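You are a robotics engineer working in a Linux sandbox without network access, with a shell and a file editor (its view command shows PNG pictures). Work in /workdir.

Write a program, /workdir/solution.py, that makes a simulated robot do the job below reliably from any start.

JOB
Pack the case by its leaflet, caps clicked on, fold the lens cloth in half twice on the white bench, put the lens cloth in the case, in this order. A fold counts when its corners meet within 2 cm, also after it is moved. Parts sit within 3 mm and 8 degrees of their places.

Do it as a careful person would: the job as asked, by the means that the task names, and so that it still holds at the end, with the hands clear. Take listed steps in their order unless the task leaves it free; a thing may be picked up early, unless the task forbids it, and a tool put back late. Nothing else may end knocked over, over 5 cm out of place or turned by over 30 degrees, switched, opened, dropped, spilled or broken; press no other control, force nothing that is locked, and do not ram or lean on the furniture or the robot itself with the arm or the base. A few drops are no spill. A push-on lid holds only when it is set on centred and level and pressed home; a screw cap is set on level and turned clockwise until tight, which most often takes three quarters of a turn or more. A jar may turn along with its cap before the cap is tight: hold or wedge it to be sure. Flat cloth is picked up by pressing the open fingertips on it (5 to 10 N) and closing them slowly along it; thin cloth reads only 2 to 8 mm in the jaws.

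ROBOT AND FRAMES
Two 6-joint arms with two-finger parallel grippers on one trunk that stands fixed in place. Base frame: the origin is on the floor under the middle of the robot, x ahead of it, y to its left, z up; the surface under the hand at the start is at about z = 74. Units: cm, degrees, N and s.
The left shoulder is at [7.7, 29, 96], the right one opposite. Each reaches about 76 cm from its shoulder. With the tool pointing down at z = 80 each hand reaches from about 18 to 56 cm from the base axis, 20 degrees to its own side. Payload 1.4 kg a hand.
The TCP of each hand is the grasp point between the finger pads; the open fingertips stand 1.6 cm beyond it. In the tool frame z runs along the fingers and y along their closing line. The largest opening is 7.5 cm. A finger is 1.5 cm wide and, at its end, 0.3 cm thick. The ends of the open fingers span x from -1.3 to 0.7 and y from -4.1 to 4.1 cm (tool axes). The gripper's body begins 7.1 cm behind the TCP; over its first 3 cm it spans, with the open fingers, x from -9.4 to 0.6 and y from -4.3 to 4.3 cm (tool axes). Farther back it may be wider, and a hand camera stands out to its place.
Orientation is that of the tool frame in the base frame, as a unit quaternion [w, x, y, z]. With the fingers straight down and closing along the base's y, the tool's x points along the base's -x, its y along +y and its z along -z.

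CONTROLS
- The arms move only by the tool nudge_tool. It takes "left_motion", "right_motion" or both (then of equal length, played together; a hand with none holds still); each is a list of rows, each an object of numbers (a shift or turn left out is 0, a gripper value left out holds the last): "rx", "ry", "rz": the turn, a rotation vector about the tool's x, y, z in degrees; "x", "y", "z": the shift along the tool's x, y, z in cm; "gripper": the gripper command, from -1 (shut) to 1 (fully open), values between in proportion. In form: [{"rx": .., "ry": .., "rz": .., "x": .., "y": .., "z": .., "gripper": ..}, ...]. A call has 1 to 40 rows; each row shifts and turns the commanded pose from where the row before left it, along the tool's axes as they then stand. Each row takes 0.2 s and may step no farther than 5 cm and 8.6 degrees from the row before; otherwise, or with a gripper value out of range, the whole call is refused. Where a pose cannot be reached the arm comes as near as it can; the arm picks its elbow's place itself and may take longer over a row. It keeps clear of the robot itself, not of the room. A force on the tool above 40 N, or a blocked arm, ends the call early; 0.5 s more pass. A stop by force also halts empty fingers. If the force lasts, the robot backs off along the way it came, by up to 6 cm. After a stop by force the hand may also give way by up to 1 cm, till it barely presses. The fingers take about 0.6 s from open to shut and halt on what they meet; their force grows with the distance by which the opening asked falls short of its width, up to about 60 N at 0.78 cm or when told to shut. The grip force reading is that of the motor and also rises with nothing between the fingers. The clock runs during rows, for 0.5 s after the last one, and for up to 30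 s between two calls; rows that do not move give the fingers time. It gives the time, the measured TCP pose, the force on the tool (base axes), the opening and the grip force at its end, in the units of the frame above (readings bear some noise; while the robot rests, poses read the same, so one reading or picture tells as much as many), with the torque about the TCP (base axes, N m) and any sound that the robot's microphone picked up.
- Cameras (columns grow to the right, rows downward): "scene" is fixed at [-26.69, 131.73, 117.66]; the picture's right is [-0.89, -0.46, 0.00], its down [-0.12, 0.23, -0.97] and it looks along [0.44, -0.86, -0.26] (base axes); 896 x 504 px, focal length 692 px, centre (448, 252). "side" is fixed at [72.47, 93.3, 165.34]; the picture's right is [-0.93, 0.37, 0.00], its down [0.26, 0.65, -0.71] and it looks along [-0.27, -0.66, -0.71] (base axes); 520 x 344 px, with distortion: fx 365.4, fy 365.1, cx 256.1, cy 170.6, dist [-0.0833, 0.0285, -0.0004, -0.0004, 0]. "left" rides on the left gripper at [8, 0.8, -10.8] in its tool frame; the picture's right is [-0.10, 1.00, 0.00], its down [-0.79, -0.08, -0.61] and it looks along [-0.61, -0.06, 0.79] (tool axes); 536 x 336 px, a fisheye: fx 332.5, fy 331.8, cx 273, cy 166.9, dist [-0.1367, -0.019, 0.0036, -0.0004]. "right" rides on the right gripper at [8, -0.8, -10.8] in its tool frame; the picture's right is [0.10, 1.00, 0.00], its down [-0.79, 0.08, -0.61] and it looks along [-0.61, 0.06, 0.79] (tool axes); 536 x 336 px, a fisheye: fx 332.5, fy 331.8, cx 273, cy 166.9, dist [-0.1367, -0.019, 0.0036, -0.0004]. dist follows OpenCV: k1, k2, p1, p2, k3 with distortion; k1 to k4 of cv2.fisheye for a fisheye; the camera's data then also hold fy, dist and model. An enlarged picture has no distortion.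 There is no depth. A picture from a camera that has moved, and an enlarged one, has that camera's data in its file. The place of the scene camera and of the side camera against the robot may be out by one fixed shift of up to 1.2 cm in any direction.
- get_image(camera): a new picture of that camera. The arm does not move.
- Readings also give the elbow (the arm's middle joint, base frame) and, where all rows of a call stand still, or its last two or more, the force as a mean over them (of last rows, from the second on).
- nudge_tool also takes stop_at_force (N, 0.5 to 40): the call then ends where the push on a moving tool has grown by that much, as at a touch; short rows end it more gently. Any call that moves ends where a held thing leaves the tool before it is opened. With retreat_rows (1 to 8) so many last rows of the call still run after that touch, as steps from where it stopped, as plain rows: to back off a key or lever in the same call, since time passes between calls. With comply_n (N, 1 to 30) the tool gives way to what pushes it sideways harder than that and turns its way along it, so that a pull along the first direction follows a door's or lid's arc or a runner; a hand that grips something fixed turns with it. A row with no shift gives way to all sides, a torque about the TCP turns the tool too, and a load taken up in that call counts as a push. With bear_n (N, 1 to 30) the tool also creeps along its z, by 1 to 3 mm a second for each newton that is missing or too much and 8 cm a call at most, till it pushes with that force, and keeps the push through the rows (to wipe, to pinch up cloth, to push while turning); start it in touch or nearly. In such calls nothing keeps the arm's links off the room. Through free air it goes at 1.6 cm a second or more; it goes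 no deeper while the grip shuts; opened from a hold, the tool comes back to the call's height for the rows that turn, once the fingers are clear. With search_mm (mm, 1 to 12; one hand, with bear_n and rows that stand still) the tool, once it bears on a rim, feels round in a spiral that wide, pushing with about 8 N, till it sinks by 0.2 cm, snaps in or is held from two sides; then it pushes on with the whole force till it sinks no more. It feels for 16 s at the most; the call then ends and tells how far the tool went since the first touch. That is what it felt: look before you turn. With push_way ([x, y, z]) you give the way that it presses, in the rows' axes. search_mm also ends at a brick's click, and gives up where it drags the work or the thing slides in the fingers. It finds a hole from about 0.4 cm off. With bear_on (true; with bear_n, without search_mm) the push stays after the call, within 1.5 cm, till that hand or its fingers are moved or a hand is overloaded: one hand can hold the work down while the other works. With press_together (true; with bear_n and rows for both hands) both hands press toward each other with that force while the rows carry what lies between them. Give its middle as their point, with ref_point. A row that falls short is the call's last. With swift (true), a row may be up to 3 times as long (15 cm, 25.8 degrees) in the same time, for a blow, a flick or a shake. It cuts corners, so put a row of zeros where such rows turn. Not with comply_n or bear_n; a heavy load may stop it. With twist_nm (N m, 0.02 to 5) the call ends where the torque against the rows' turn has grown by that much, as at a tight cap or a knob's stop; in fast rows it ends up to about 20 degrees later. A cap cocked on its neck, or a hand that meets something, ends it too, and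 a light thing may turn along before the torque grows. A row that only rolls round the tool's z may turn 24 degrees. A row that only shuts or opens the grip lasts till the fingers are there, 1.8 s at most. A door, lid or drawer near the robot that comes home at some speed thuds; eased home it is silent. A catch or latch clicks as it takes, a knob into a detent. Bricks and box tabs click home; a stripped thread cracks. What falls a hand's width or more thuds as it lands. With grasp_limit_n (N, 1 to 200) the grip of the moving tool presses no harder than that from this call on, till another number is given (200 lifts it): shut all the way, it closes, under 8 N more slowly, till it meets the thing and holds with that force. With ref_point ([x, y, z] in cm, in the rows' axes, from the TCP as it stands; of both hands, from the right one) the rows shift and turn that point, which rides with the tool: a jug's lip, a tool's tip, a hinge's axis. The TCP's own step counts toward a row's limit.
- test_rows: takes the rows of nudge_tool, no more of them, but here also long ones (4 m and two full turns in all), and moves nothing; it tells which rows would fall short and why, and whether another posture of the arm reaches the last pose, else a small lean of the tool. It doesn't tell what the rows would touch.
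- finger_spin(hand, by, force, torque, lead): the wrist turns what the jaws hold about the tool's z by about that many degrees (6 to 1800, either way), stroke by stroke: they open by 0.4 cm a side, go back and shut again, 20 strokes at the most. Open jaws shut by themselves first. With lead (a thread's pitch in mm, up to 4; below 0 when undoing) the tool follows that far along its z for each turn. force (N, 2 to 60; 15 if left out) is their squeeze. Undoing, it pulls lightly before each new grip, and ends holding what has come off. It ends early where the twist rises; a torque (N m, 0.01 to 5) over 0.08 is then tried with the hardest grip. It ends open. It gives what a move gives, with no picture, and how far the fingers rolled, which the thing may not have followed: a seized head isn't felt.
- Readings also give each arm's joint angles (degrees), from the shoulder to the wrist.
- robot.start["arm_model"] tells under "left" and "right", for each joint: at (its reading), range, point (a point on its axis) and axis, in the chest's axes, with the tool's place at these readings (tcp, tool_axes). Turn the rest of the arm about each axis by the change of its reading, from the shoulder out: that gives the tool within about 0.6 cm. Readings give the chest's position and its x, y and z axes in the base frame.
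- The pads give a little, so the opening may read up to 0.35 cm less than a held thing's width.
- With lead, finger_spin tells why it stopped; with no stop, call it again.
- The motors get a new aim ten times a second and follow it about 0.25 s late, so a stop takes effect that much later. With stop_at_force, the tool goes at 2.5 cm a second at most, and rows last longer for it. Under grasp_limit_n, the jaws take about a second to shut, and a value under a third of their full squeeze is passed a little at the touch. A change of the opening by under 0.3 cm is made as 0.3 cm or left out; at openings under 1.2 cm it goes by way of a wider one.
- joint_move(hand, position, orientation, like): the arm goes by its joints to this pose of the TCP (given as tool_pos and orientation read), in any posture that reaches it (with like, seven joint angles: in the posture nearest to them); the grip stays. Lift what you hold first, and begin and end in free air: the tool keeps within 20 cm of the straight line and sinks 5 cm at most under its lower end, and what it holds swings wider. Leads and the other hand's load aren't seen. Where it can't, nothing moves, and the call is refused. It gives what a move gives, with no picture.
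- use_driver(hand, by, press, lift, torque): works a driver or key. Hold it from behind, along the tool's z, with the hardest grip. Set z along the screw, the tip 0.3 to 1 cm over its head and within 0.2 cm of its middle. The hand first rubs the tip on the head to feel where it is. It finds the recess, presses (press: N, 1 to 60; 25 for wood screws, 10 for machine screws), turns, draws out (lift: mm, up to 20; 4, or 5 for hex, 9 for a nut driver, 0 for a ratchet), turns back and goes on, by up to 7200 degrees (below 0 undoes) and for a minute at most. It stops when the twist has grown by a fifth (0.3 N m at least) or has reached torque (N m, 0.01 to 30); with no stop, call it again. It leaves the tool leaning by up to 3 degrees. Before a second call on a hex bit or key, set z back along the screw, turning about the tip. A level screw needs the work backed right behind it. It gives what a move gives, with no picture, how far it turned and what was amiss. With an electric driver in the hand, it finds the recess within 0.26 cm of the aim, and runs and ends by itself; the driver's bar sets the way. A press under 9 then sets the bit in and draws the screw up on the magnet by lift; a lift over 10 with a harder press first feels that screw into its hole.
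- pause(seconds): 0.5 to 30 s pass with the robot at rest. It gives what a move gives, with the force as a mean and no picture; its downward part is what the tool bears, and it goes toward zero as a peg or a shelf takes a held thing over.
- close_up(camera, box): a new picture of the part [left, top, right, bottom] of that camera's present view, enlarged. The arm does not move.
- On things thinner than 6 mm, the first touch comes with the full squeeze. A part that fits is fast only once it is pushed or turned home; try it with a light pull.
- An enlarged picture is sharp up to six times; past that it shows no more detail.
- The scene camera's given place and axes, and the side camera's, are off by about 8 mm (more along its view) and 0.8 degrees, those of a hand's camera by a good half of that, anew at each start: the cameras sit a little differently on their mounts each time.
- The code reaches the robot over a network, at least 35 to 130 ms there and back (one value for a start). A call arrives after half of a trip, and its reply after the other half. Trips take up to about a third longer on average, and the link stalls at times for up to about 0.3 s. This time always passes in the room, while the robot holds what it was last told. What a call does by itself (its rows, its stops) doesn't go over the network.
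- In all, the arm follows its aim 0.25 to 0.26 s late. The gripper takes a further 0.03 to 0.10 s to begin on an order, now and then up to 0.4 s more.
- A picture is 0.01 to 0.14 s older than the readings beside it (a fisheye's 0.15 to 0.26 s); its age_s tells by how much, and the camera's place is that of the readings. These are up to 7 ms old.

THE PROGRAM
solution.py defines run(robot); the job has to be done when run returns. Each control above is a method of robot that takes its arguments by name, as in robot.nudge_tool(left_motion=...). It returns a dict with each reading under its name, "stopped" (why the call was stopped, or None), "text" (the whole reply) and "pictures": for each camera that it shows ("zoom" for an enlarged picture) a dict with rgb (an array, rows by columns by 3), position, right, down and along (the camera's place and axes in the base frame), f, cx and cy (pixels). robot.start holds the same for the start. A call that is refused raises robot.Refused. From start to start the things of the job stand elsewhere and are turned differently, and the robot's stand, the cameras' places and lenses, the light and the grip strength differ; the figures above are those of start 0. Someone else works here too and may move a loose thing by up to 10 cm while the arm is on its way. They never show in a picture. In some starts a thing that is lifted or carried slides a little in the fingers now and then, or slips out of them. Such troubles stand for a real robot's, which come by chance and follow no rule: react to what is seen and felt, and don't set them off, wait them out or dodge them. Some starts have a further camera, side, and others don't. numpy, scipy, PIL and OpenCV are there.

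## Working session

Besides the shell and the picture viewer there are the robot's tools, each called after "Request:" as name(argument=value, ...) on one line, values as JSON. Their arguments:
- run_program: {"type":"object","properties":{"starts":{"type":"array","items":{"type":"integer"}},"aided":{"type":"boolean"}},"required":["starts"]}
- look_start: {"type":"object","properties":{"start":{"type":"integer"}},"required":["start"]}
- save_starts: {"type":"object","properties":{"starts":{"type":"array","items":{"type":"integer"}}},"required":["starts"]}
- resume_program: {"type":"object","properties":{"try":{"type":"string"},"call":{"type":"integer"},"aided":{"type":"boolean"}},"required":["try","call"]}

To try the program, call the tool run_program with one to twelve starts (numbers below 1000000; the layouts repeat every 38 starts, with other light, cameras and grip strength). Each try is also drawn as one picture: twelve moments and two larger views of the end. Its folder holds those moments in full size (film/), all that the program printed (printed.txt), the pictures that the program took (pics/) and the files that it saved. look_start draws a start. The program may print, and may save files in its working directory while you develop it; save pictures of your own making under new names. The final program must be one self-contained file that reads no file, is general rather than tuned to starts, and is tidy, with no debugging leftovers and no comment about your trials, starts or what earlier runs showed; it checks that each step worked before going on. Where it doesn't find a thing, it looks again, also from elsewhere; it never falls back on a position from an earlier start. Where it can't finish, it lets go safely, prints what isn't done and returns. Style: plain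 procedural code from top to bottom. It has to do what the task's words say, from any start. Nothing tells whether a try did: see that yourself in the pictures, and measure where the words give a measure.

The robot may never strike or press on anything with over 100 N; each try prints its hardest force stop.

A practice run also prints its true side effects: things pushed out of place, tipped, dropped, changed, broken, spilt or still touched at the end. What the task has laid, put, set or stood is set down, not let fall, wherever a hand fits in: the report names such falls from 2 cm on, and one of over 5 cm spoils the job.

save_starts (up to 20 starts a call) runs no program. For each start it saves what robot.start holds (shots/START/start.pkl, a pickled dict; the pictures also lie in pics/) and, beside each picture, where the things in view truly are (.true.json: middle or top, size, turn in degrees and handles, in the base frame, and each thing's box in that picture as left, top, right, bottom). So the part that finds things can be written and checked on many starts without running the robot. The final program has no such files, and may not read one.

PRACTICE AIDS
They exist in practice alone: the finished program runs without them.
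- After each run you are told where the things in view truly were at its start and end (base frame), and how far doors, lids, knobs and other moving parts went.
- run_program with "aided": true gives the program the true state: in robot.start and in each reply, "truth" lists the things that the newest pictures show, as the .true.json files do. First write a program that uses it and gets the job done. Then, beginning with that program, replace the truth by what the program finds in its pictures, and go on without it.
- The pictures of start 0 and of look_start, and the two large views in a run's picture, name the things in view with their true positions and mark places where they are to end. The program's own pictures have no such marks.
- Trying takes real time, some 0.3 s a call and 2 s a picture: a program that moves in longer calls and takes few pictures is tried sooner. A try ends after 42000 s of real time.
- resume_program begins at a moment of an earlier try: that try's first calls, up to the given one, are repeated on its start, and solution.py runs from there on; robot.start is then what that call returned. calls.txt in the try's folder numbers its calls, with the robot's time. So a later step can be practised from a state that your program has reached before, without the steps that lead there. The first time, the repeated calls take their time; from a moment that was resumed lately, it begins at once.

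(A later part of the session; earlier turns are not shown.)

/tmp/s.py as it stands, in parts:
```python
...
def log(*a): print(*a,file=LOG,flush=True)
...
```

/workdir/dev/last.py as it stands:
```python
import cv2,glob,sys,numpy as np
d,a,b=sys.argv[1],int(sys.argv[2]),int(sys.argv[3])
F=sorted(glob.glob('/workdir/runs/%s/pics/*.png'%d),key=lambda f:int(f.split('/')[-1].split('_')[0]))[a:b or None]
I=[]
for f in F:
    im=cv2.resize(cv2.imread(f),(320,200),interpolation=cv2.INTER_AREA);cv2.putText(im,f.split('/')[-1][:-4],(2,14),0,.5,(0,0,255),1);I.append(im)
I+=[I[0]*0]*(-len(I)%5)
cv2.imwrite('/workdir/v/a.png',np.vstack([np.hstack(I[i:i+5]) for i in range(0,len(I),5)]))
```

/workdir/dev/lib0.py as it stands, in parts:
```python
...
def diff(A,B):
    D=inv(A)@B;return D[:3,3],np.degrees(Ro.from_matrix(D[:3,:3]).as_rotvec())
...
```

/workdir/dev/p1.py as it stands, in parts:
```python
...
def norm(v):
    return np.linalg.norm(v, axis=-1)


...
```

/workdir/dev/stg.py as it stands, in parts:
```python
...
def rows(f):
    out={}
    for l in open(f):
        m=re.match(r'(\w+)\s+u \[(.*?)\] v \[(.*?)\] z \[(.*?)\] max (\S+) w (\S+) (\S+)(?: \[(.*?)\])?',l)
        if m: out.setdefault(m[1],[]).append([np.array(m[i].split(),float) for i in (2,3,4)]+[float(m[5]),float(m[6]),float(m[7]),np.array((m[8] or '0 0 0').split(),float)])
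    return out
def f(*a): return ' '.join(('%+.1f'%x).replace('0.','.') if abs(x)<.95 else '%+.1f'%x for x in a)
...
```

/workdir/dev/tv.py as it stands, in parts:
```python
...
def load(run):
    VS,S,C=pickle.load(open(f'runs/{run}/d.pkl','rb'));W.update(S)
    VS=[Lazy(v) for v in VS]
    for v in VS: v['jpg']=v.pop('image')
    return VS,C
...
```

View /workdir/v/a.png

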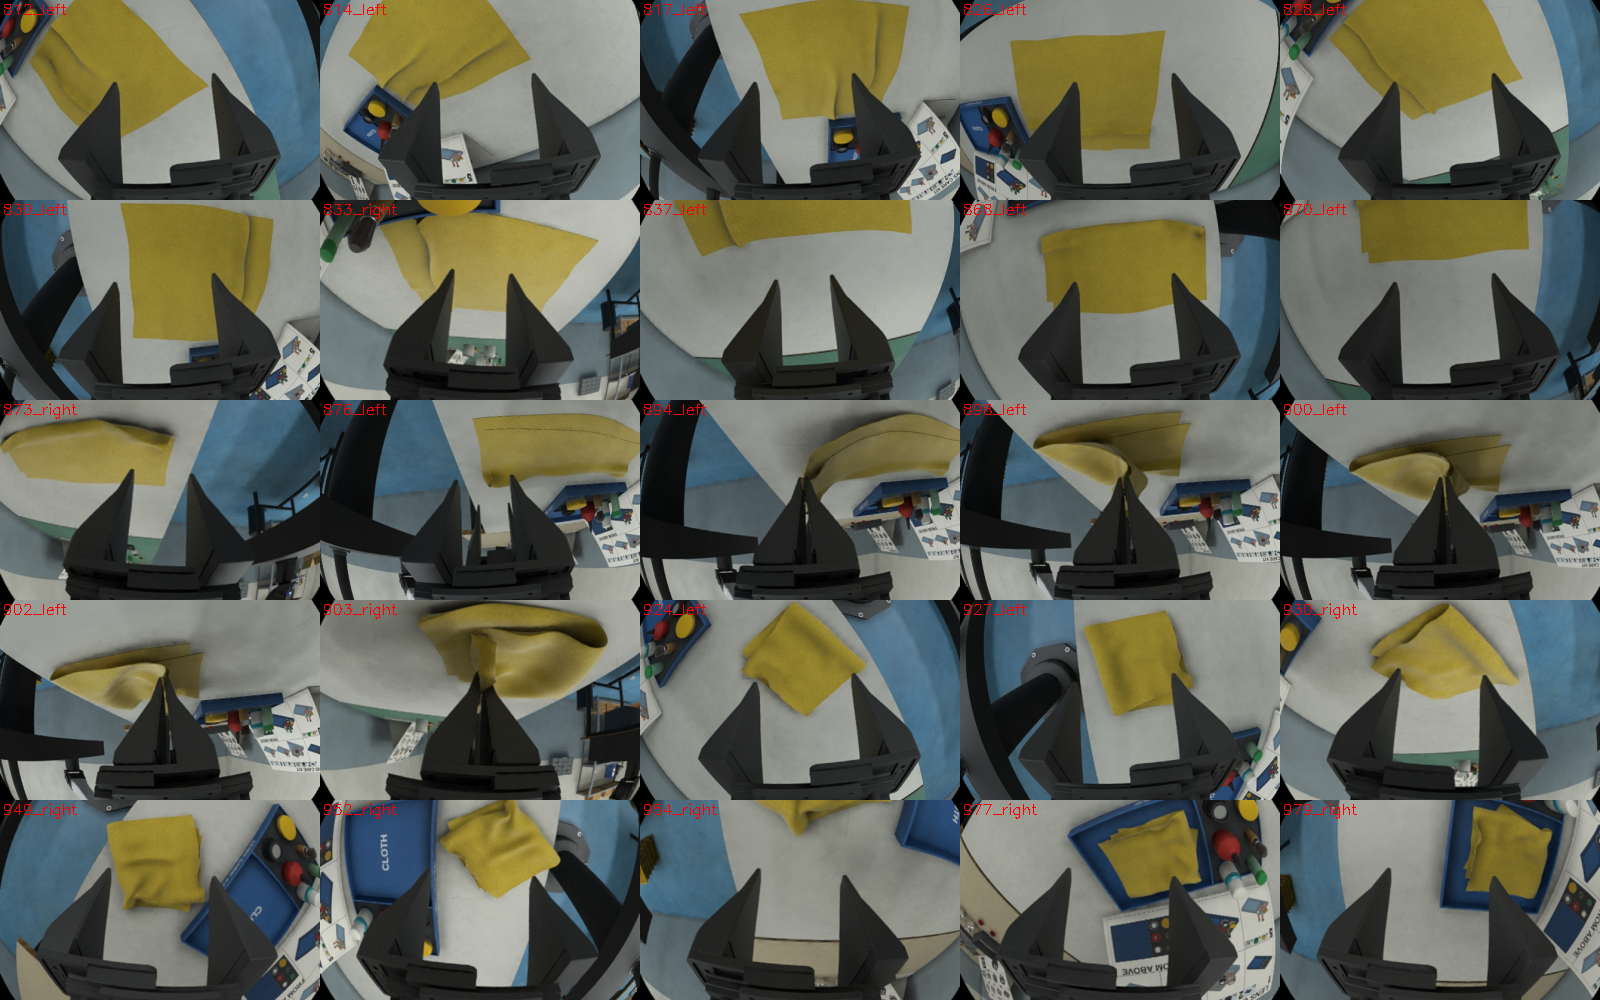

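```bash
cd /workdir; python3 dev/last.py 111_start4034 -35 -25; cp v/a.png v/b.png; python3 dev/last.py 111_start4035 -20 -5; python3 -c "
import cv2,numpy as np
cv2.imwrite('v/a.png',np.vstack([cv2.imread('v/b.png'),cv2.imread('v/a.png')]))"
```

```text
(no output)
```

View /workdir/v/a.png

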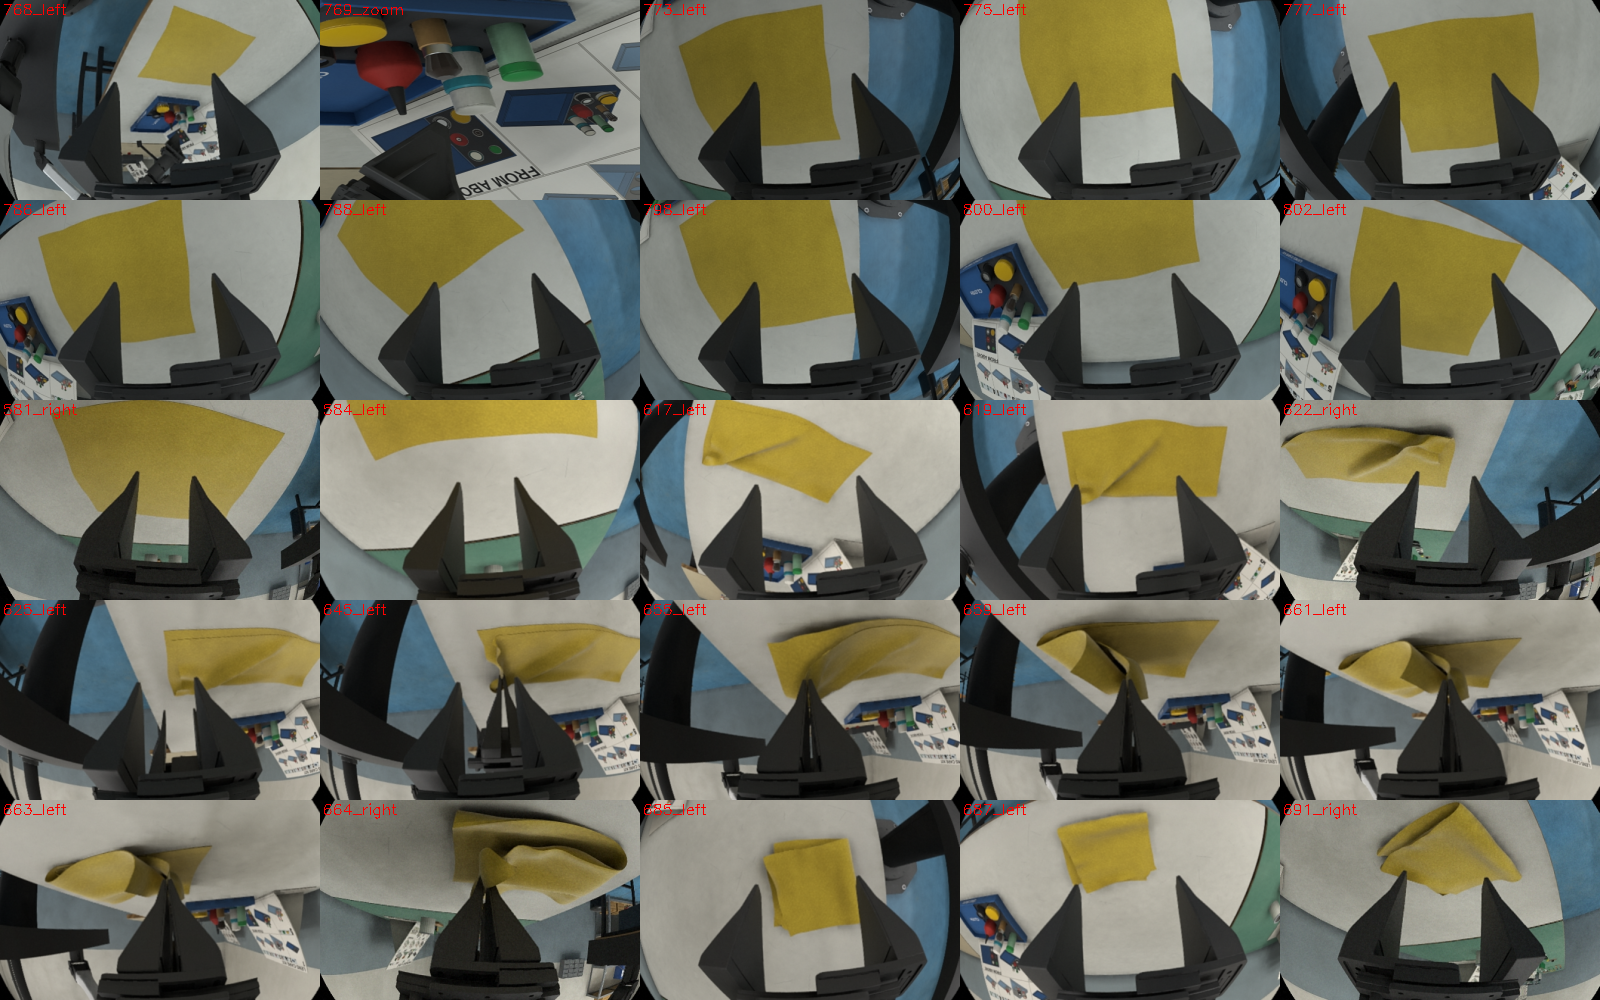

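```bash
cd /workdir/dev; sed -n '95,207p' p1.py; grep -n "W\['drift'\]\|W\['offset'\]\|W\['mount'\]" p2.py p4.py p5.py p6.py
```

```text
def norm(v):
    return np.linalg.norm(v, axis=-1)


def unit(v):
    return v / (norm(v)[..., None] + 1e-12)


def direction(angle):
    return np.stack([np.cos(np.radians(angle)), np.sin(np.radians(angle))], -1)


def bearing(v):
    return np.degrees(np.arctan2(v[1], v[0]))


def tool(p, yaw=0.0, pitch=0.0):
    """Fingers down at p, leaning forward by pitch and turned about the vertical by yaw."""
    return pose(rot([0, 0, yaw]) @ rot([0, 180 - pitch, 0]), p)


def chain(hand, q):
    """The tool's pose, and a point and the direction of each joint axis, at joint angles q."""
    s = SIDE[hand]
    points = np.array([[6, 30 * s, 92], [8, 30 * s, 96], [8, 30 * s, 122.4], [32.5, 30 * s, 128.4],
                       [39.9, 30 * s, 128.4], [43.4, 30 * s, 128.4]])
    axes = np.array([[0, 0, -s], [0, 1, 0], [0, 1, 0], [0, 1, 0], [0, 0, s], [-s, 0, 0]])
    T, moved_points, moved_axes = np.eye(4), [], []
    for p, a, angle in zip(points, axes, q - np.array([0, 0, 90, 0, 90, 0])):
        moved_points.append(apply(T, p))
        moved_axes.append(T[:3, :3] @ a)
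        R = rot(a * angle)
        T = T @ pose(R, p - R @ p)
    return T @ tool([56.53, 30 * s, 124.0], 0, 90), np.array(moved_points), np.array(moved_axes)


def forward(hand, q):
    return chain(hand, q)[0]


def joints_for(hand, T):
    """Joint angles for one pose or an array of poses; the elbow is past straight where the arm is too short."""
    s = SIDE[hand]
    x, z, p = T[..., :3, 0], T[..., :3, 2], T[..., :3, 3]
    wrist = p - 16.63 * z - 4.4 * x - [6, 30 * s, 96]
    azimuth = np.arctan2(wrist[..., 1], wrist[..., 0])
    c, n = np.cos(azimuth), np.sin(azimuth)
    z_out, z_side = z[..., 0] * c + z[..., 1] * n, z[..., 1] * c - z[..., 0] * n
    x_out, x_side = x[..., 0] * c + x[..., 1] * n, x[..., 1] * c - x[..., 0] * n
    dip = np.arctan2(-z[..., 2], z_out)
    dip = np.where(dip < -np.pi / 2, dip + 2 * np.pi, dip)
    swing = np.arcsin(np.clip(z_side, -1, 1))
    r = np.hypot(wrist[..., 0], wrist[..., 1]) - 2 - 7.4 * np.cos(dip)
    h = wrist[..., 2] + 7.4 * np.sin(dip)
    k = (r * r + h * h - UPPER_ARM ** 2 - FOREARM ** 2) / (2 * UPPER_ARM * FOREARM)
    bend = np.arccos(np.clip(k, -1, 1))
    shoulder = np.arctan2(r, h) - np.arctan2(FOREARM * np.sin(bend), UPPER_ARM + FOREARM * np.cos(bend))
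    elbow = bend - ELBOW_BEND
    roll = np.arctan2(np.cos(swing) * x_side - np.sin(swing) * (x_out * np.cos(dip) - x[..., 2] * np.sin(dip)),
                      -x_out * np.sin(dip) - x[..., 2] * np.cos(dip))
    return np.degrees(np.stack([-s * azimuth, shoulder, elbow + np.pi / 2 - 3 * np.maximum(k - 1, 0),
                                dip - shoulder - elbow, np.pi / 2 + s * swing, -s * roll], -1))


def joint_room(hand, T):
    """How many degrees the nearest joint stays from its limit or the elbow from straight."""
    q = np.array([joints_for(hand, T), joints_for(hand, shift(*-W['drift'][hand]) @ T) - W['offset'][hand]])
    return np.minimum(np.minimum(q - LIMITS[:, 0], LIMITS[:, 1] - q).min(-1), (q[..., 2] - 22) / 2).min(0)


def jacobian(hand, q, T):
    """Shift and turn of the frame T, in its own axes, for one degree of each joint."""
    _, points, axes = chain(hand, q)
    return np.vstack([(np.radians(np.cross(axes, T[:3, 3] - points)) @ T[:3, :3]).T, (axes @ T[:3, :3]).T])


def read_pose(hand):
    return forward(hand, read_joints(hand))


def read_joints(hand):
    """The joints' readings, refined by the finer reading of the tool's place."""
    q = np.delete(W['reply'][hand + '_joint angles'], 2)
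    here = forward(hand, q)[:3, 3]
    J = jacobian(hand, q, shift(*here))[:3]
    return q + J.T @ np.linalg.solve(J @ J.T + .03 * np.eye(3), W['reply'][hand + '_tool_pos'] - here)


def steering(hand, q):
    """Degrees of each joint for one cm of the tool along each base axis."""
    return np.linalg.inv(jacobian(hand, q, shift(*forward(hand, q)[:3, 3])))[:, :3]


def joint_error(hand, steer):
    """By how much the joints differ from their readings: fixed offsets, and a bounded drift of the tool."""
    drift = steer @ W['drift'][hand]
    return W['offset'][hand] + drift / max(1, abs(drift).max() / 10)


def tool_now(hand):
    """Where the tool really is, by the calibration."""
    q = read_joints(hand)
    return forward(hand, q + joint_error(hand, steering(hand, q)))


def height_of(name):
    return SHAPE[name][:, 0].max()


def opening(hand):
    return W['reply'][hand + '_width']


p2.py:25:    view['camera'] = view['tool'] @ W['mount'][view['hand']] @ view['given']
p4.py:114:            W['offset'][hand], W['drift'][hand], W['mount'][hand] = part[:6], part[6:9], twist(part[9:])
```

```bash
cd /workdir/dev; sed -n '62,140p' p4.py; grep -n "calibrate(" p4.py p6.py p7.py p8.py p9.py
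```

```text
def align(views, held=()):
    """Takes out what is left of the arm's error in views from one pose, by the case and what is in it; tells whether that worked.

    What the hand holds moves along with it.
    """
    def correct(change):
        for view in views:
            view['tool'], view['camera'] = change @ view['tool'], change @ view['camera']
        for name in held:
            W['scene'][name] = change @ W['scene'][name]

    case, best = W['scene']['case'], (.4, views[0]['tool'])
    packed = [name for name in SHAPE if seated(name) and name not in held]
    for wide in ((1, .6), (3, 2, 1.2, .6)):
        first = views[0]['tool']
        for reaches in (wide, (.4, .2, .15)):
            T, share, count, _ = fit(views, 'case', case, SAME_CASE, reaches, packed)
            correct(case @ inv(T))
        if share > best[0] and count > 60:
            best = share, views[0]['tool']
        correct(first @ inv(views[0]['tool']))
        if best[0] > .5:
            break
    correct(best[1] @ inv(first))
    return best[0] > .4


def see_fingertips(views):
    """Pixels of the two open fingertips: the ends of what stays dark in all of a hand's views."""
    bright = cv2.GaussianBlur(np.max([np.minimum(v['image'].max(2), .8) for v in views], 0), (0, 0), .6)
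    dark = cv2.resize(bright, None, fx=4, fy=4, interpolation=cv2.INTER_CUBIC) < .55
    labels = cv2.connectedComponents(dark.astype(np.uint8))[1]
    tips = []
    for tip in FINGERTIPS:
        u, v = (4 * project(views[0], apply(views[0]['tool'], tip + [0, tip[1] / 5, -3.5]))).astype(int)
        left = max(u - 200, 0)
        near = labels[v - 40:v + 40, left:u + 200]
        rows, columns = np.nonzero(labels[:, left:u + 200] == np.bincount(near[near > 0], minlength=1).argmax())
        tips.append([(left + columns[rows < rows.min() + 6].mean() + .5) / 4 - .5, rows.min() / 4 - .5])
    return np.array(tips)


def calibrate(sightings, tips):
    """Finds the joints' errors, the cameras' mounts and the case's place that best explain the sightings."""
    prior = np.r_[np.tile([.5, .8, 1, 4, 2.5, 2.5, 2, 1.2, .8, .6, .4, .6, .4, .4, .4], 2), 50, 50, 30]
    roots = [np.linalg.cholesky(np.linalg.inv(np.linalg.inv(information + 1e-6 * np.eye(6))
                                              + np.diag([.08] * 3 + [.2] * 3) ** 2)).T for _, _, information in sightings]
    first, home = W['scene']['case'], joints_for('left', tool([32, 13, 96]))

    def misfits(x):
        groups = []
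        for hand, part in zip(SIDE, x[:30].reshape(2, 15)):
            W['offset'][hand], W['drift'][hand], W['mount'][hand] = part[:6], part[6:9], twist(part[9:])
            near_home = forward(hand, home + part[:6])[:3, 3] + part[6:9] - forward(hand, home)[:3, 3]
            groups.append(np.r_[near_home / .6, 0, 0, 0])
        W['scene']['case'] = first @ twist(np.r_[x[30:32], 0, 0, 0, x[32]])
        for (view, seen, _), root in zip(sightings, roots):
            place_view(view)
            groups.append(root @ between(seen, inv(view['camera']) @ W['scene']['case']))
        for view, pixels in tips:
            place_view(view)
            groups.append(np.r_[(project(view, apply(view['tool'], FINGERTIPS)) - pixels).ravel() / 1.5, 0, 0])
        return np.array(groups)

    x = np.zeros(33)
    for turn in range(7 if tips else 3):
        r = misfits(x)
        J = np.stack([(misfits(x + d) - r) / .01 for d in .01 * np.eye(33)], -1).reshape(-1, 33)
        weight = np.repeat(1 / (1 + (turn > 1) * (r * r).sum(1) / 25), 6)
        x = x - np.linalg.solve(J.T @ (J * weight[:, None]) + np.diag(prior ** -2), J.T @ (weight * r.ravel()) + x / prior ** 2)
    return norm(misfits(x))


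def part_score(view, name, places, axis):
    """How much the view looks like the part with its foot at each place, and how much of it is in sight there."""
    shape, (a, b, _), colours = SHAPE[name], bands(name), band_colours(name, axis)
    eye = view['camera'][:3, 3] - places - axis * height_of(name) / 2
    up, aside = unit(eye) @ axis[:, None], unit(np.cross(axis, eye))
    out, toward = np.sqrt(abs(1 - up * up)), np.cross(aside, axis)
p4.py:104:def calibrate(sightings, tips):
p4.py:278:            calibrate(sightings, [])
p4.py:306:    calibrate(sightings, [(W['open view'][h], see_fingertips([v for v in views if v['hand'] == h])) for h in SIDE])
```

```bash
cd /workdir; cat > dev/lay.py <<'E'
import cv2,glob,sys,numpy as np,json
cols=[]
for d in sorted(glob.glob('/workdir/runs/%s_*'%sys.argv[1])):
    F=sorted(glob.glob(d+'/pics/*.png'),key=lambda f:int(f.split('/')[-1].split('_')[0]))[-40:]
    z=[json.load(open(f[:-4]+'.json'))['position'][2] for f in F]
    k=max(i for i in range(1,len(F)) if 'right' in F[i] and 'left' in F[i-1] and z[i]<90 and z[i-1]<90)
    I=[cv2.resize(cv2.imread(F[j])[20:190,130:370],(266,188),interpolation=cv2.INTER_CUBIC) for j in (k-4,k-1)]
    cv2.putText(I[0],d[-4:],(2,14),0,.5,(0,0,255),1);cols.append(np.vstack(I))
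cv2.imwrite('/workdir/v/a.png',np.vstack([np.hstack(cols[i:i+6]) for i in (0,6)]))
E
python3 dev/lay.py 111
```

```text
(no output)
```

View /workdir/v/a.png

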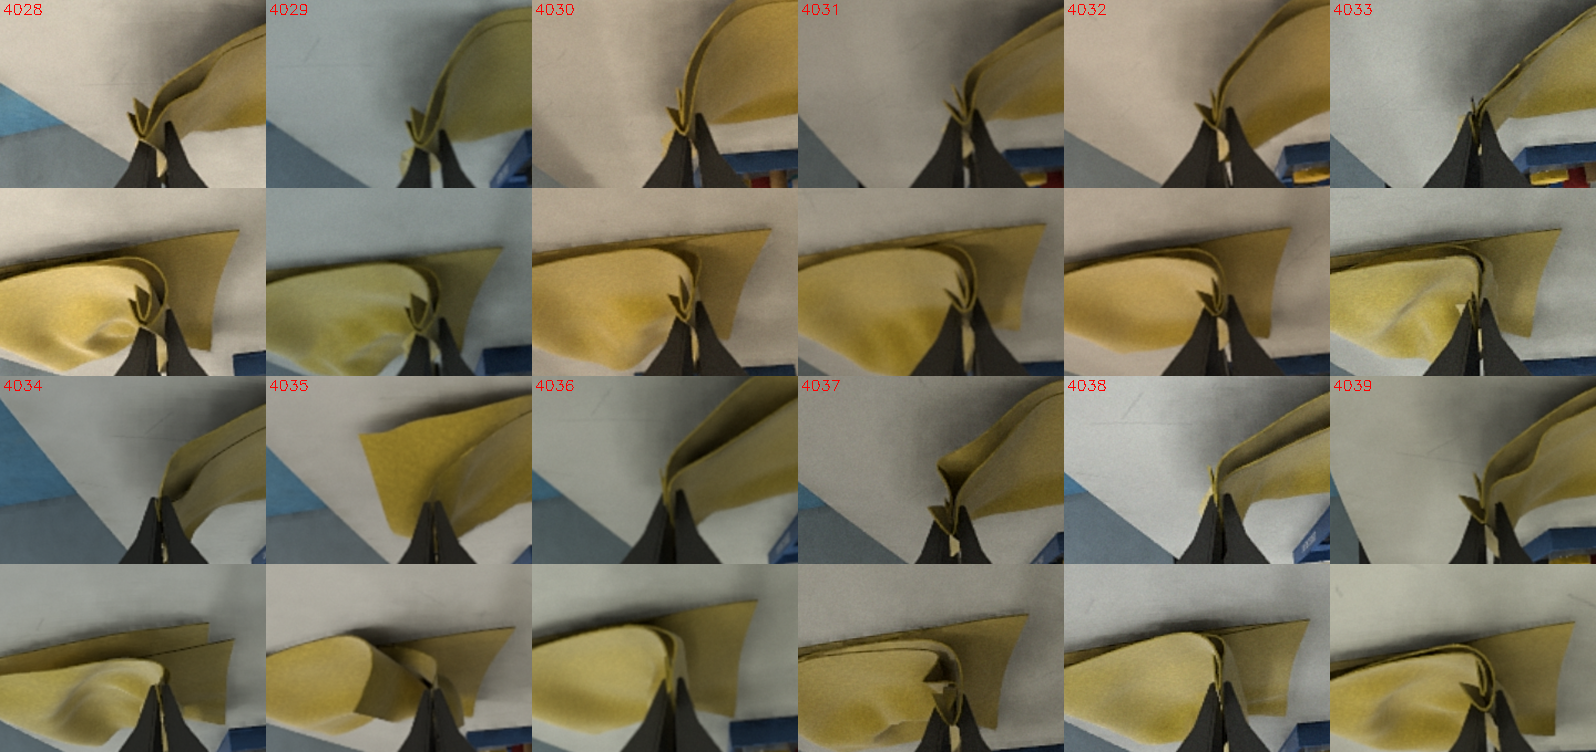

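```bash
cd /workdir; for s in 4039 4032; do python3 dev/last.py 111_start$s -10 0; cp v/a.png v/$s.png; done; python3 -c "
import cv2,numpy as np
cv2.imwrite('v/a.png',np.vstack([cv2.imread('v/4039.png'),cv2.imread('v/4032.png')]))"
```

```text
(no output)
```

View /workdir/v/a.png

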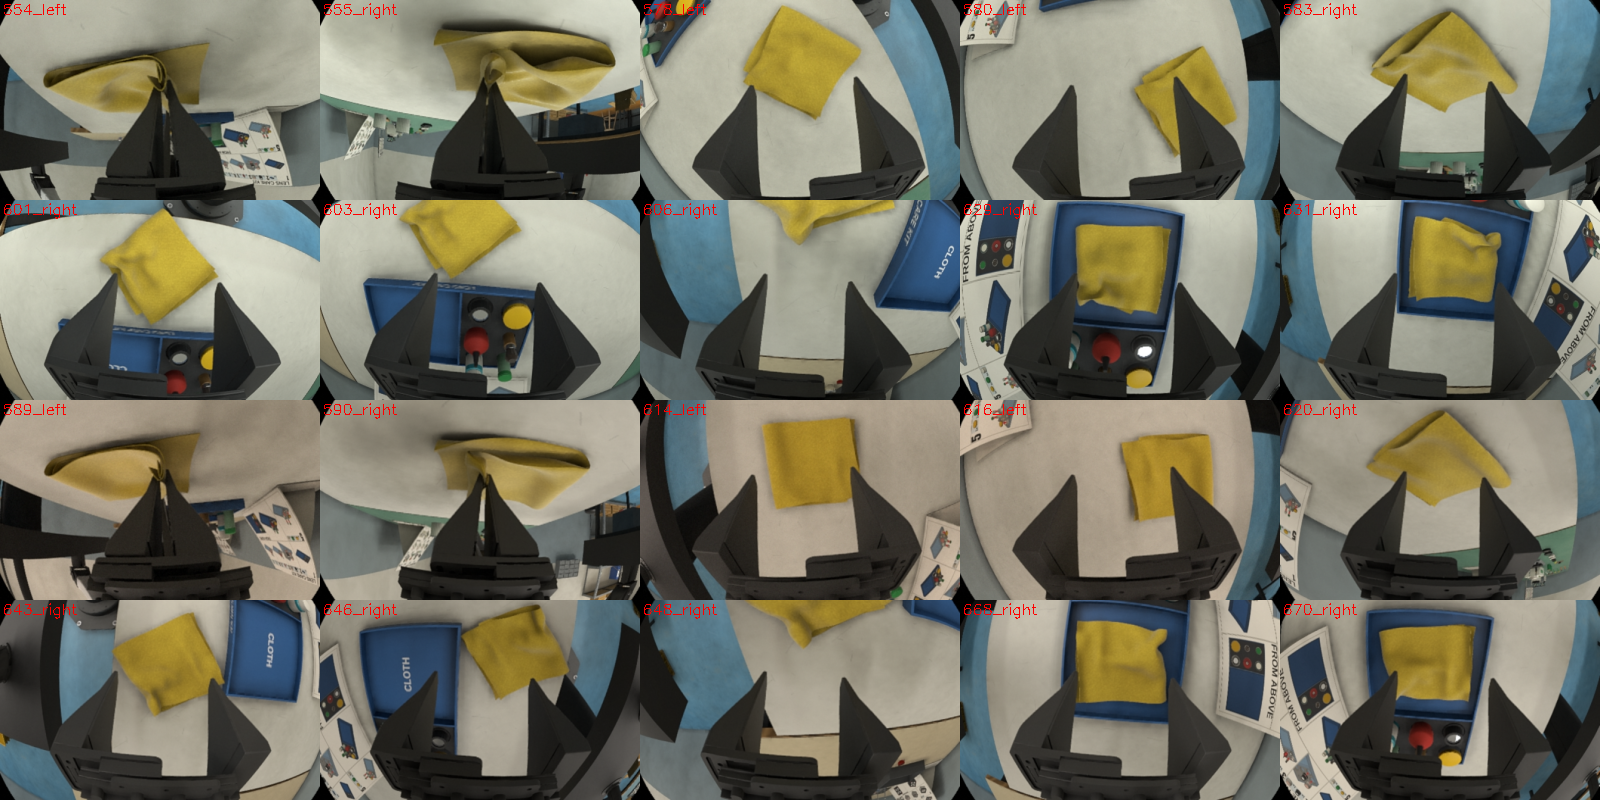

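```bash
cd /workdir/dev; cat > sp.py <<'E'
from stg import *
out=[]
def mid(x,i,j): return np.array([x[0][i]+x[0][j],x[1][i]+x[1][j]])/2
for r in sys.argv[1:]:
    for d in sorted(glob.glob('/workdir/runs/%s_*'%r)):
        try: R=rows(d+'/log.txt');R['rel2'];R['strip'];R['stroked2']
        except Exception: continue
        if len(R['shut2'])>1 or R['rel2'][0][3]>3.1: continue
        s,l,h,a,e=[R[t][0] for t in('strip','landed2','shut2','laid2','rel2')]
        w=R['way2'][0][4]
        A=l[6][:2]-mid(l,1,2);H=h[6][:2]-mid(l,1,2)-(mid(h,0,3)-mid(l,0,3));B=a[6][:2]-mid(a,0,3);P=mid(e,1,2)-mid(e,0,3)
        aim=B+A*[1,-1];aim2=B+H*[1,-1]
        out.append(np.r_[w>.32,A,H-A,B,aim,aim2,P,P-aim,P-aim2])
        if len(sys.argv)<3: print(r,d[-4:],w,'landed',f(*A),'shut',f(*(H-A)),'laid',f(*B),'P',f(*P),'res',f(*(P-aim)),f(*(P-aim2)))
out=np.array(out);np.set_printoptions(precision=2,suppress=True,linewidth=150)
print('      landed     shut-landed  laid       aim        aim2        P         P-aim     P-aim2')
for k in (0,1): print(out[out[:,0]==k,1:].mean(0),(out[:,0]==k).sum());print(out[out[:,0]==k,1:].std(0))
E
python3 sp.py 107 108 109 110
```

```text
      landed     shut-landed  laid       aim        aim2        P         P-aim     P-aim2
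[-0.03 -1.95  2.86 -0.33 -2.88 -2.11 -2.91 -0.15 -0.05  0.18  0.63  0.08  3.54  0.24  0.68 -0.1 ] 21
[0.52 0.41 0.23 0.36 0.63 0.34 1.08 0.37 1.11 0.54 0.53 0.64 1.12 0.57 1.16 0.59]
[ 0.1  -2.14  2.67 -0.13 -2.95 -2.23 -2.85 -0.09 -0.18  0.05  0.3   0.22  3.15  0.3   0.48  0.17] 22
[0.42 0.36 0.15 0.19 0.43 0.3  0.81 0.28 0.8  0.31 0.22 0.42 0.85 0.33 0.84 0.35]
```

```bash
cd /workdir; diff <(grep -v 'note(' runs/110_start3420/solution.py | head -2200 | grep -v '^$') <(grep -v '^$' runs/111_start4028/solution.py) | grep -v '^---' | cut -c1-150 | sed -n '1,200p' | grep -n -i -E 'glide|follow|unpinch|land|gather'; for r in 107_start2975 109_start3222; do sed -n '/^def smooth_hem/,/^def fold_second/p' runs/$r/solution.py | grep -E 'unpinch|follow|glide|lift'; done; cat dev/zb.py
```

```text
7:> # Scooping: the opening, how far beyond the cloth's edge the sweeping finger lands, and the lean onto that finger.
    unpinch(laid, 2, 3.5)
        glide(hand, shift(z=3.5) @ down, 1.5, 1.2)
    unpinch(laid, 2, 1.5)
    follow({hand: [shift(z=z) @ tool_now(hand) for z in (.7, 1.4, 2.3, 3.5)] for hand in laid}, 3.5)
        glide(hand, shift(z=5) @ down, 1.5, 1.2)


def comb(hand, place, course, tilt):
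    """Draws the top layer along the course: one finger starts on it at the place and rises as it closes."""
    middle, way = place + 3.6 * direction(course), direction(course)
    options = []
    for yaw in course - 90, course + 90:
        cost = lean_costs(hand, way_points(middle, 0, HOVER + [0, 1.5]), yaw, UPRIGHT)[0].mean(0) + (UPRIGHT[:, 0] / 12) ** 2
        options.append((cost.min(), leaning(np.zeros(3), yaw, UPRIGHT[cost.argmin()])[0]))
    down = pose(rot(tilt * np.r_[way[1], -way[0], 0]), [*middle, BENCH + .6 + 3.6 * np.radians(tilt)]) @ cheapest(options, 'comb')[0]
    travel(hand, shift(z=4) @ down, 7.2)
    land(hand, down, 7.2, 3)
    press(hand, TIP, 0)
    c=tc();tl=np.degrees(tool_now(hand)[2,1]);z=fingertips(hand)[2]-74-3.6*abs(tool_now(hand)[2,1])
    gather([hand], np.arange(7.2, 1.1, -.4))
    lift([hand], 5)
    return c,tl,z
_stow=stow
def stow(packet,course):
    _stow(packet,course)
    hand='right';case=W['scene']['case'];axes=direction(bearing(case[:,0])+np.array([180,270]))
    def f(*a): return ' '.join('%+.1f'%x for x in a)
    corner=apply(case,[-7,-13.4,1])
    for k in range(3):
        for yaw in (-90,-45,0):
            T=min(((lean_costs(hand,(corner+[0,0,6])[None]-np.r_[2*direction(yaw),0],yaw,np.array([[0,p,0.]]))[0,0],p) for p in (5,15,25,35)))
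            if T[0]<20 and (k==0 or yaw==-90):
                travel(hand,leaning(corner+[0,0,6]-np.r_[2*direction(yaw),0],yaw,[0,T[1],0])[0],7.5);v=look(hand);c=tc();z=close_look(v,corner,5);VIEWS[-1]['corners']=c
        c=tc() if not MOCK else np.tile(corner,(4,1))
        off=(c[2]-.5*c[0]-.5*c[3])[:2];course=bearing(-off) if k and not MOCK else bearing(axes[0])
        place=c[2,:2]-np.array(SPOT)@axes-1.5*direction(course)
        try: c1,tl,z=comb(hand,place,course,CTILT)
        except Trouble: continue
        c3=tc()
        if MOCK: continue
        D=lambda a,b:(a-b)[:,:2]@axes.T
        log('SH',gaps(c),'off',f(*axes@off),'dir',f(*axes@direction(course)),'tilt,z',f(tl,z),'| land',f(*D(c1,c)[2]),'| all',*[f(*x)+',' for x in D(c3,c)[[3,0,1,2]]],'z',f(*c3[1:3,2]-c3[3,2]),gaps(c3))
SPOT,CTILT=(5,3),10
```

```bash
cd /workdir; diff <(grep -v 'note(' runs/110_start3420/solution.py | sed '/^import pickle/,$d' | grep -v '^$') <(grep -v '^$' runs/111_start4028/solution.py) | grep '^<' | cut -c1-150; grep -n 'note(' dev/p[1-9].py | grep -v -E ':\s+note\('; sed -n '/^def press/,/^def /p' dev/p6.py dev/p5.py | head -30; sed -n '/STAGE STRIP/,/^rel2/p' runs/110_start3431/log.txt | cut -c1-150
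```

```text
< PAST, ROLL = {'left': .25, 'right': -.05}, {'left': 15, 'right': 45}
< GAPE = 5.9                  # opening of the fingers before they scoop
< HEM = np.array([2.55, .45])  # how far the scooped corner comes to lie beyond the fingertips, ahead and to the left
< BEHIND, STAND, TILT = .4, 2.1, 4.0
< SKEW = -2
<         if opening(hand) > .6 and any(sweep):
<     now, options = both_cost(middle, line, width - 2 * INSET, HOVER)[0], []
<         cost = both_cost(middles, goal_line, width - 2 * INSET, HOVER) + norm(middles - middle) / 40
<     goal, goal_line = cheapest(options + [(now - .8, middle, line)], 'reach the cloth with both hands')
<     moved = [ahead @ (found - corner) for found, corner in zip(seen, corners) if found is not None]
<     if edge is None and not moved:
<     return shift(*((np.mean(moved) if moved else 0) + PAST[hand]) * ahead - (edge or 0) * out) @ down
<             empty = [hand for hand in SIDE if opening(hand) < .08 or hand == 'left' and left_behind > BEHIND]
<     span, turn = norm(across) - .2, 0
<         end = far + ([along, aside - inset] - HEM) @ axes - span / 2 * direction(line + turn)
def press(hand, grip, force):
    """Pushes the frame grip straight down with the force."""
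    start, end = joints_for(hand, W['command'][hand]), read_joints(hand) + leads(hand, grip, np.array([0, 0, -force]))
    return send({hand: [start + (end - start) * k for k in (.34, .67, 1, 1)]})


def rub(hand, T, force, sideways):
STAGE STRIP call 471 620.8 1286 (array([47.23, 14.42]), 87.56334686279297, 14.342948913574219, 28.10177230834961)
strip   u [28.5  0.3  0.  28.2] v [ 0.1 -0.3  0.  -0.4] z [0.2 0.2 0.1 0.1] max 28.5 w 7.5 7.48 [14.6 -2.6 16.2] 471
cost fold the strip 0.4
cost look at the cloth 0.7
aim right [32.89  7.85] [32.9  8.2]
cost look at the cloth 0.9
aim left [33.5  22.18] [33.8  22.27]
landed2 u [28.5  0.3  0.  28.2] v [ 0.1 -0.3  0.  -0.4] z [0.2 0.2 0.1 0.1] max 28.5 w 5.89 5.89 [ 0.5 -1.9 -0. ] 484
shut2   u [28.3  2.4  2.8 28. ] v [ 0.  -0.8 -0.4 -0.5] z [0.2 0.4 0.2 0.1] max 25.9 w 0.38 0.42 [ 3.1 -2.2 -0. ] 490
aim behind 0.0
lifted2 u [28.2  3.1  3.5 28. ] v [ 0.  -0.8 -0.4 -0.5] z [0.2 4.4 4.1 0.1] max 25.5 w 0.36 0.42 [ 3.8 -2.2  3.9] 492
way2    u [14.7 -1.2 -0.8 14.6] v [ 0.7 -1.  -0.5  0.2] z [ 0.2 10.7 10.4  0.1] max 19.1 w 0.36 0.42 [-0.5 -2.2 10.1] 494
aim far [48.69 23.94] [48.27 22.45] 3.1
aim far [48.27 22.45] [48.22 22.35] 3.1
aim far [48.22 22.35] [48.32 22.4 ] 3.1
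aim far [48.32 22.4 ] None 3.1
laid2   u [14.8 11.3 11.7 14.6] v [ 0.7 -0.2  0.2  0.1] z [0.2 1.4 1.1 0.1] max 3.8 w 0.36 0.42 [12.  -1.7  0.8] 504
free2   u [14.8 14.5 13.2 14.6] v [0.7 0.3 0.7 0.1] z [0.2 1.7 1.8 0.1] max 2.3 w 3.54 3.52 [11.5 -1.6  5.5] 507
borne2  u [14.8 14.5 13.2 14.6] v [0.7 0.4 0.7 0.1] z [0.2 1.7 1.8 0.1] max 2.3 w 1.23 1.22 [ 8.8 -1.8  0. ] 516
stroked2 u [14.2 14.6 14.  14. ] v [0.7 0.3 0.7 0.1] z [0.2 1.1 1.3 0.1] max 1.3 w 7.25 7.15 [11.3 -1.7 -0. ] 517
rel2    u [14.2 14.5 13.9 14. ] v [0.7 0.2 0.6 0.1] z [0.2 1.1 1.3 0.1] max 1.3 w 7.23 7.15 [11.1 -1.7  6.8] 518
```

```bash
cd /workdir/dev; cat > mc.py <<'E'
import numpy as np
N=40000;R=np.random.default_rng(0)
def n(m,s): return m+s*R.standard_t(6,N)*.82
def sim(pu=.42,pv=.5,d=1.1,dd=.4,e=.65,de=.15,st=.32,z1=1.0,z2=1.25,g=.42,sd=.35,mu=.2):
    Pu,Pv,D,Dv,E,Ev=n(mu,pu),n(.15,pv),n(d,sd),n(-.2,.3),n(e,.3),n(.55,g);Z1,Z2=n(z1,.2),n(z2,.2);ok=True
    for k in range(2):
        c=np.array([[E/2,Ev/2,0*E+.08],[Pu+D/2,Pv+Dv/2,Z1],[Pu-D/2,Pv-Dv/2,Z2],[-E/2,-Ev/2,0*E]]);X=c[:,None]-c
        a,b=np.linalg.norm(X,axis=2),np.linalg.norm(X[:,:,:2],axis=2);i=np.arange(4)
        ok=ok&(np.array([a.max((0,1)),b.max((0,1)),a[i,i-1].max(0),b[i,i-1].max(0)])<2)
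        Pu,Pv,D,Dv,E,Ev=Pu+n(-st,st),Pv+n(-st,st),D+n(dd,st),Dv+n(-.6*st,.6*st),E+n(de,st/2),Ev+n(-st,st/2)
    return ok.mean(1).round(2)
print('            max3d maxxy adj3d adjxy')
for k,v in dict(now={},comb=dict(d=.3,mu=.1),nostow=dict(st=.1,dd=.1,de=0,mu=0),P=dict(pu=.25,pv=.3),z=dict(z1=.4,z2=.6),g=dict(g=.2),comb_nostow=dict(d=.3,st=.1,dd=.1,de=0,mu=0),comb_P=dict(d=.3,pu=.25,pv=.3,mu=.1),P_nostow=dict(pu=.25,pv=.3,st=.1,dd=.1,de=0,mu=0),all=dict(d=.3,pu=.25,pv=.3,st=.1,dd=.1,de=0,mu=0)).items(): print('%12s'%k,sim(**v))
E
python3 mc.py
```

```text
            max3d maxxy adj3d adjxy
         now [0.38 0.64 0.67 0.78]
        comb [0.65 0.87 0.82 0.94]
      nostow [0.7  0.9  0.87 0.95]
           P [0.5  0.74 0.75 0.81]
           z [0.59 0.64 0.75 0.78]
           g [0.41 0.66 0.69 0.79]
 comb_nostow [0.86 0.96 0.91 0.97]
      comb_P [0.78 0.94 0.91 0.97]
    P_nostow [0.85 0.96 0.94 0.97]
         all [0.95 0.99 0.97 0.99]
```

```bash
cd /workdir/dev; cat > sw.py <<'E'
from stg import *
def Q(x): u,v,z=x[:3];return np.array([(u[1]+u[2]-u[0]-u[3])/2,(v[1]+v[2]-v[0]-v[3])/2,u[1]-u[2],v[1]-v[2],u[0]-u[3],v[0]-v[3],z[1]-z[3],z[2]-z[3]])
out=[]
for r in sys.argv[1:]:
    for d in sorted(glob.glob('/workdir/runs/%s_*'%r)):
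        try: R=rows(d+'/log.txt');S=[R['rel2'][-1],R['nipped'][0],R['left'][0],R['nipped'][1],R['left'][1]]
        except Exception: continue
        if S[0][3]<3: out.append(np.diff([Q(x) for x in S],axis=0))
out=np.array(out);np.set_printoptions(precision=2,suppress=True,linewidth=150);print(len(out),'Pu Pv d dv e ev z1 z2')
for t,m,s in zip(('nip1','drag1','nip2','drag2'),out.mean(0),out.std(0)): print(t,m,s)
E
python3 sw.py 106 110; grep -n "CASE_RIM\b.*=\|BAY_MIDDLE =\|CASE_HALF =" p1.py
```

```text
19 Pu Pv d dv e ev z1 z2
nip1 [-0.14  0.04  0.21 -0.14  0.15 -0.18  0.09  0.11] [0.19 0.15 0.14 0.16 0.11 0.14 0.17 0.11]
drag1 [-0.09  0.    0.05  0.01 -0.02  0.03 -0.09 -0.06] [0.15 0.11 0.18 0.09 0.07 0.07 0.18 0.1 ]
nip2 [-0.08 -0.    0.04 -0.03  0.   -0.05  0.01  0.  ] [0.15 0.09 0.09 0.1  0.08 0.09 0.06 0.06]
drag2 [-0.08 -0.31 -0.02 -0.06  0.02 -0.12  0.05 -0.04] [0.26 0.27 0.17 0.1  0.15 0.11 0.14 0.09]
47:CASE_HALF, CASE_RIM, DIVIDER, FOAM_TOP, CASE_FLOOR = np.array([9.7, 16.1]), 2.22, 2.42, 1.76, .42
49:BAY_MIDDLE = np.array([0, -6.4])
```

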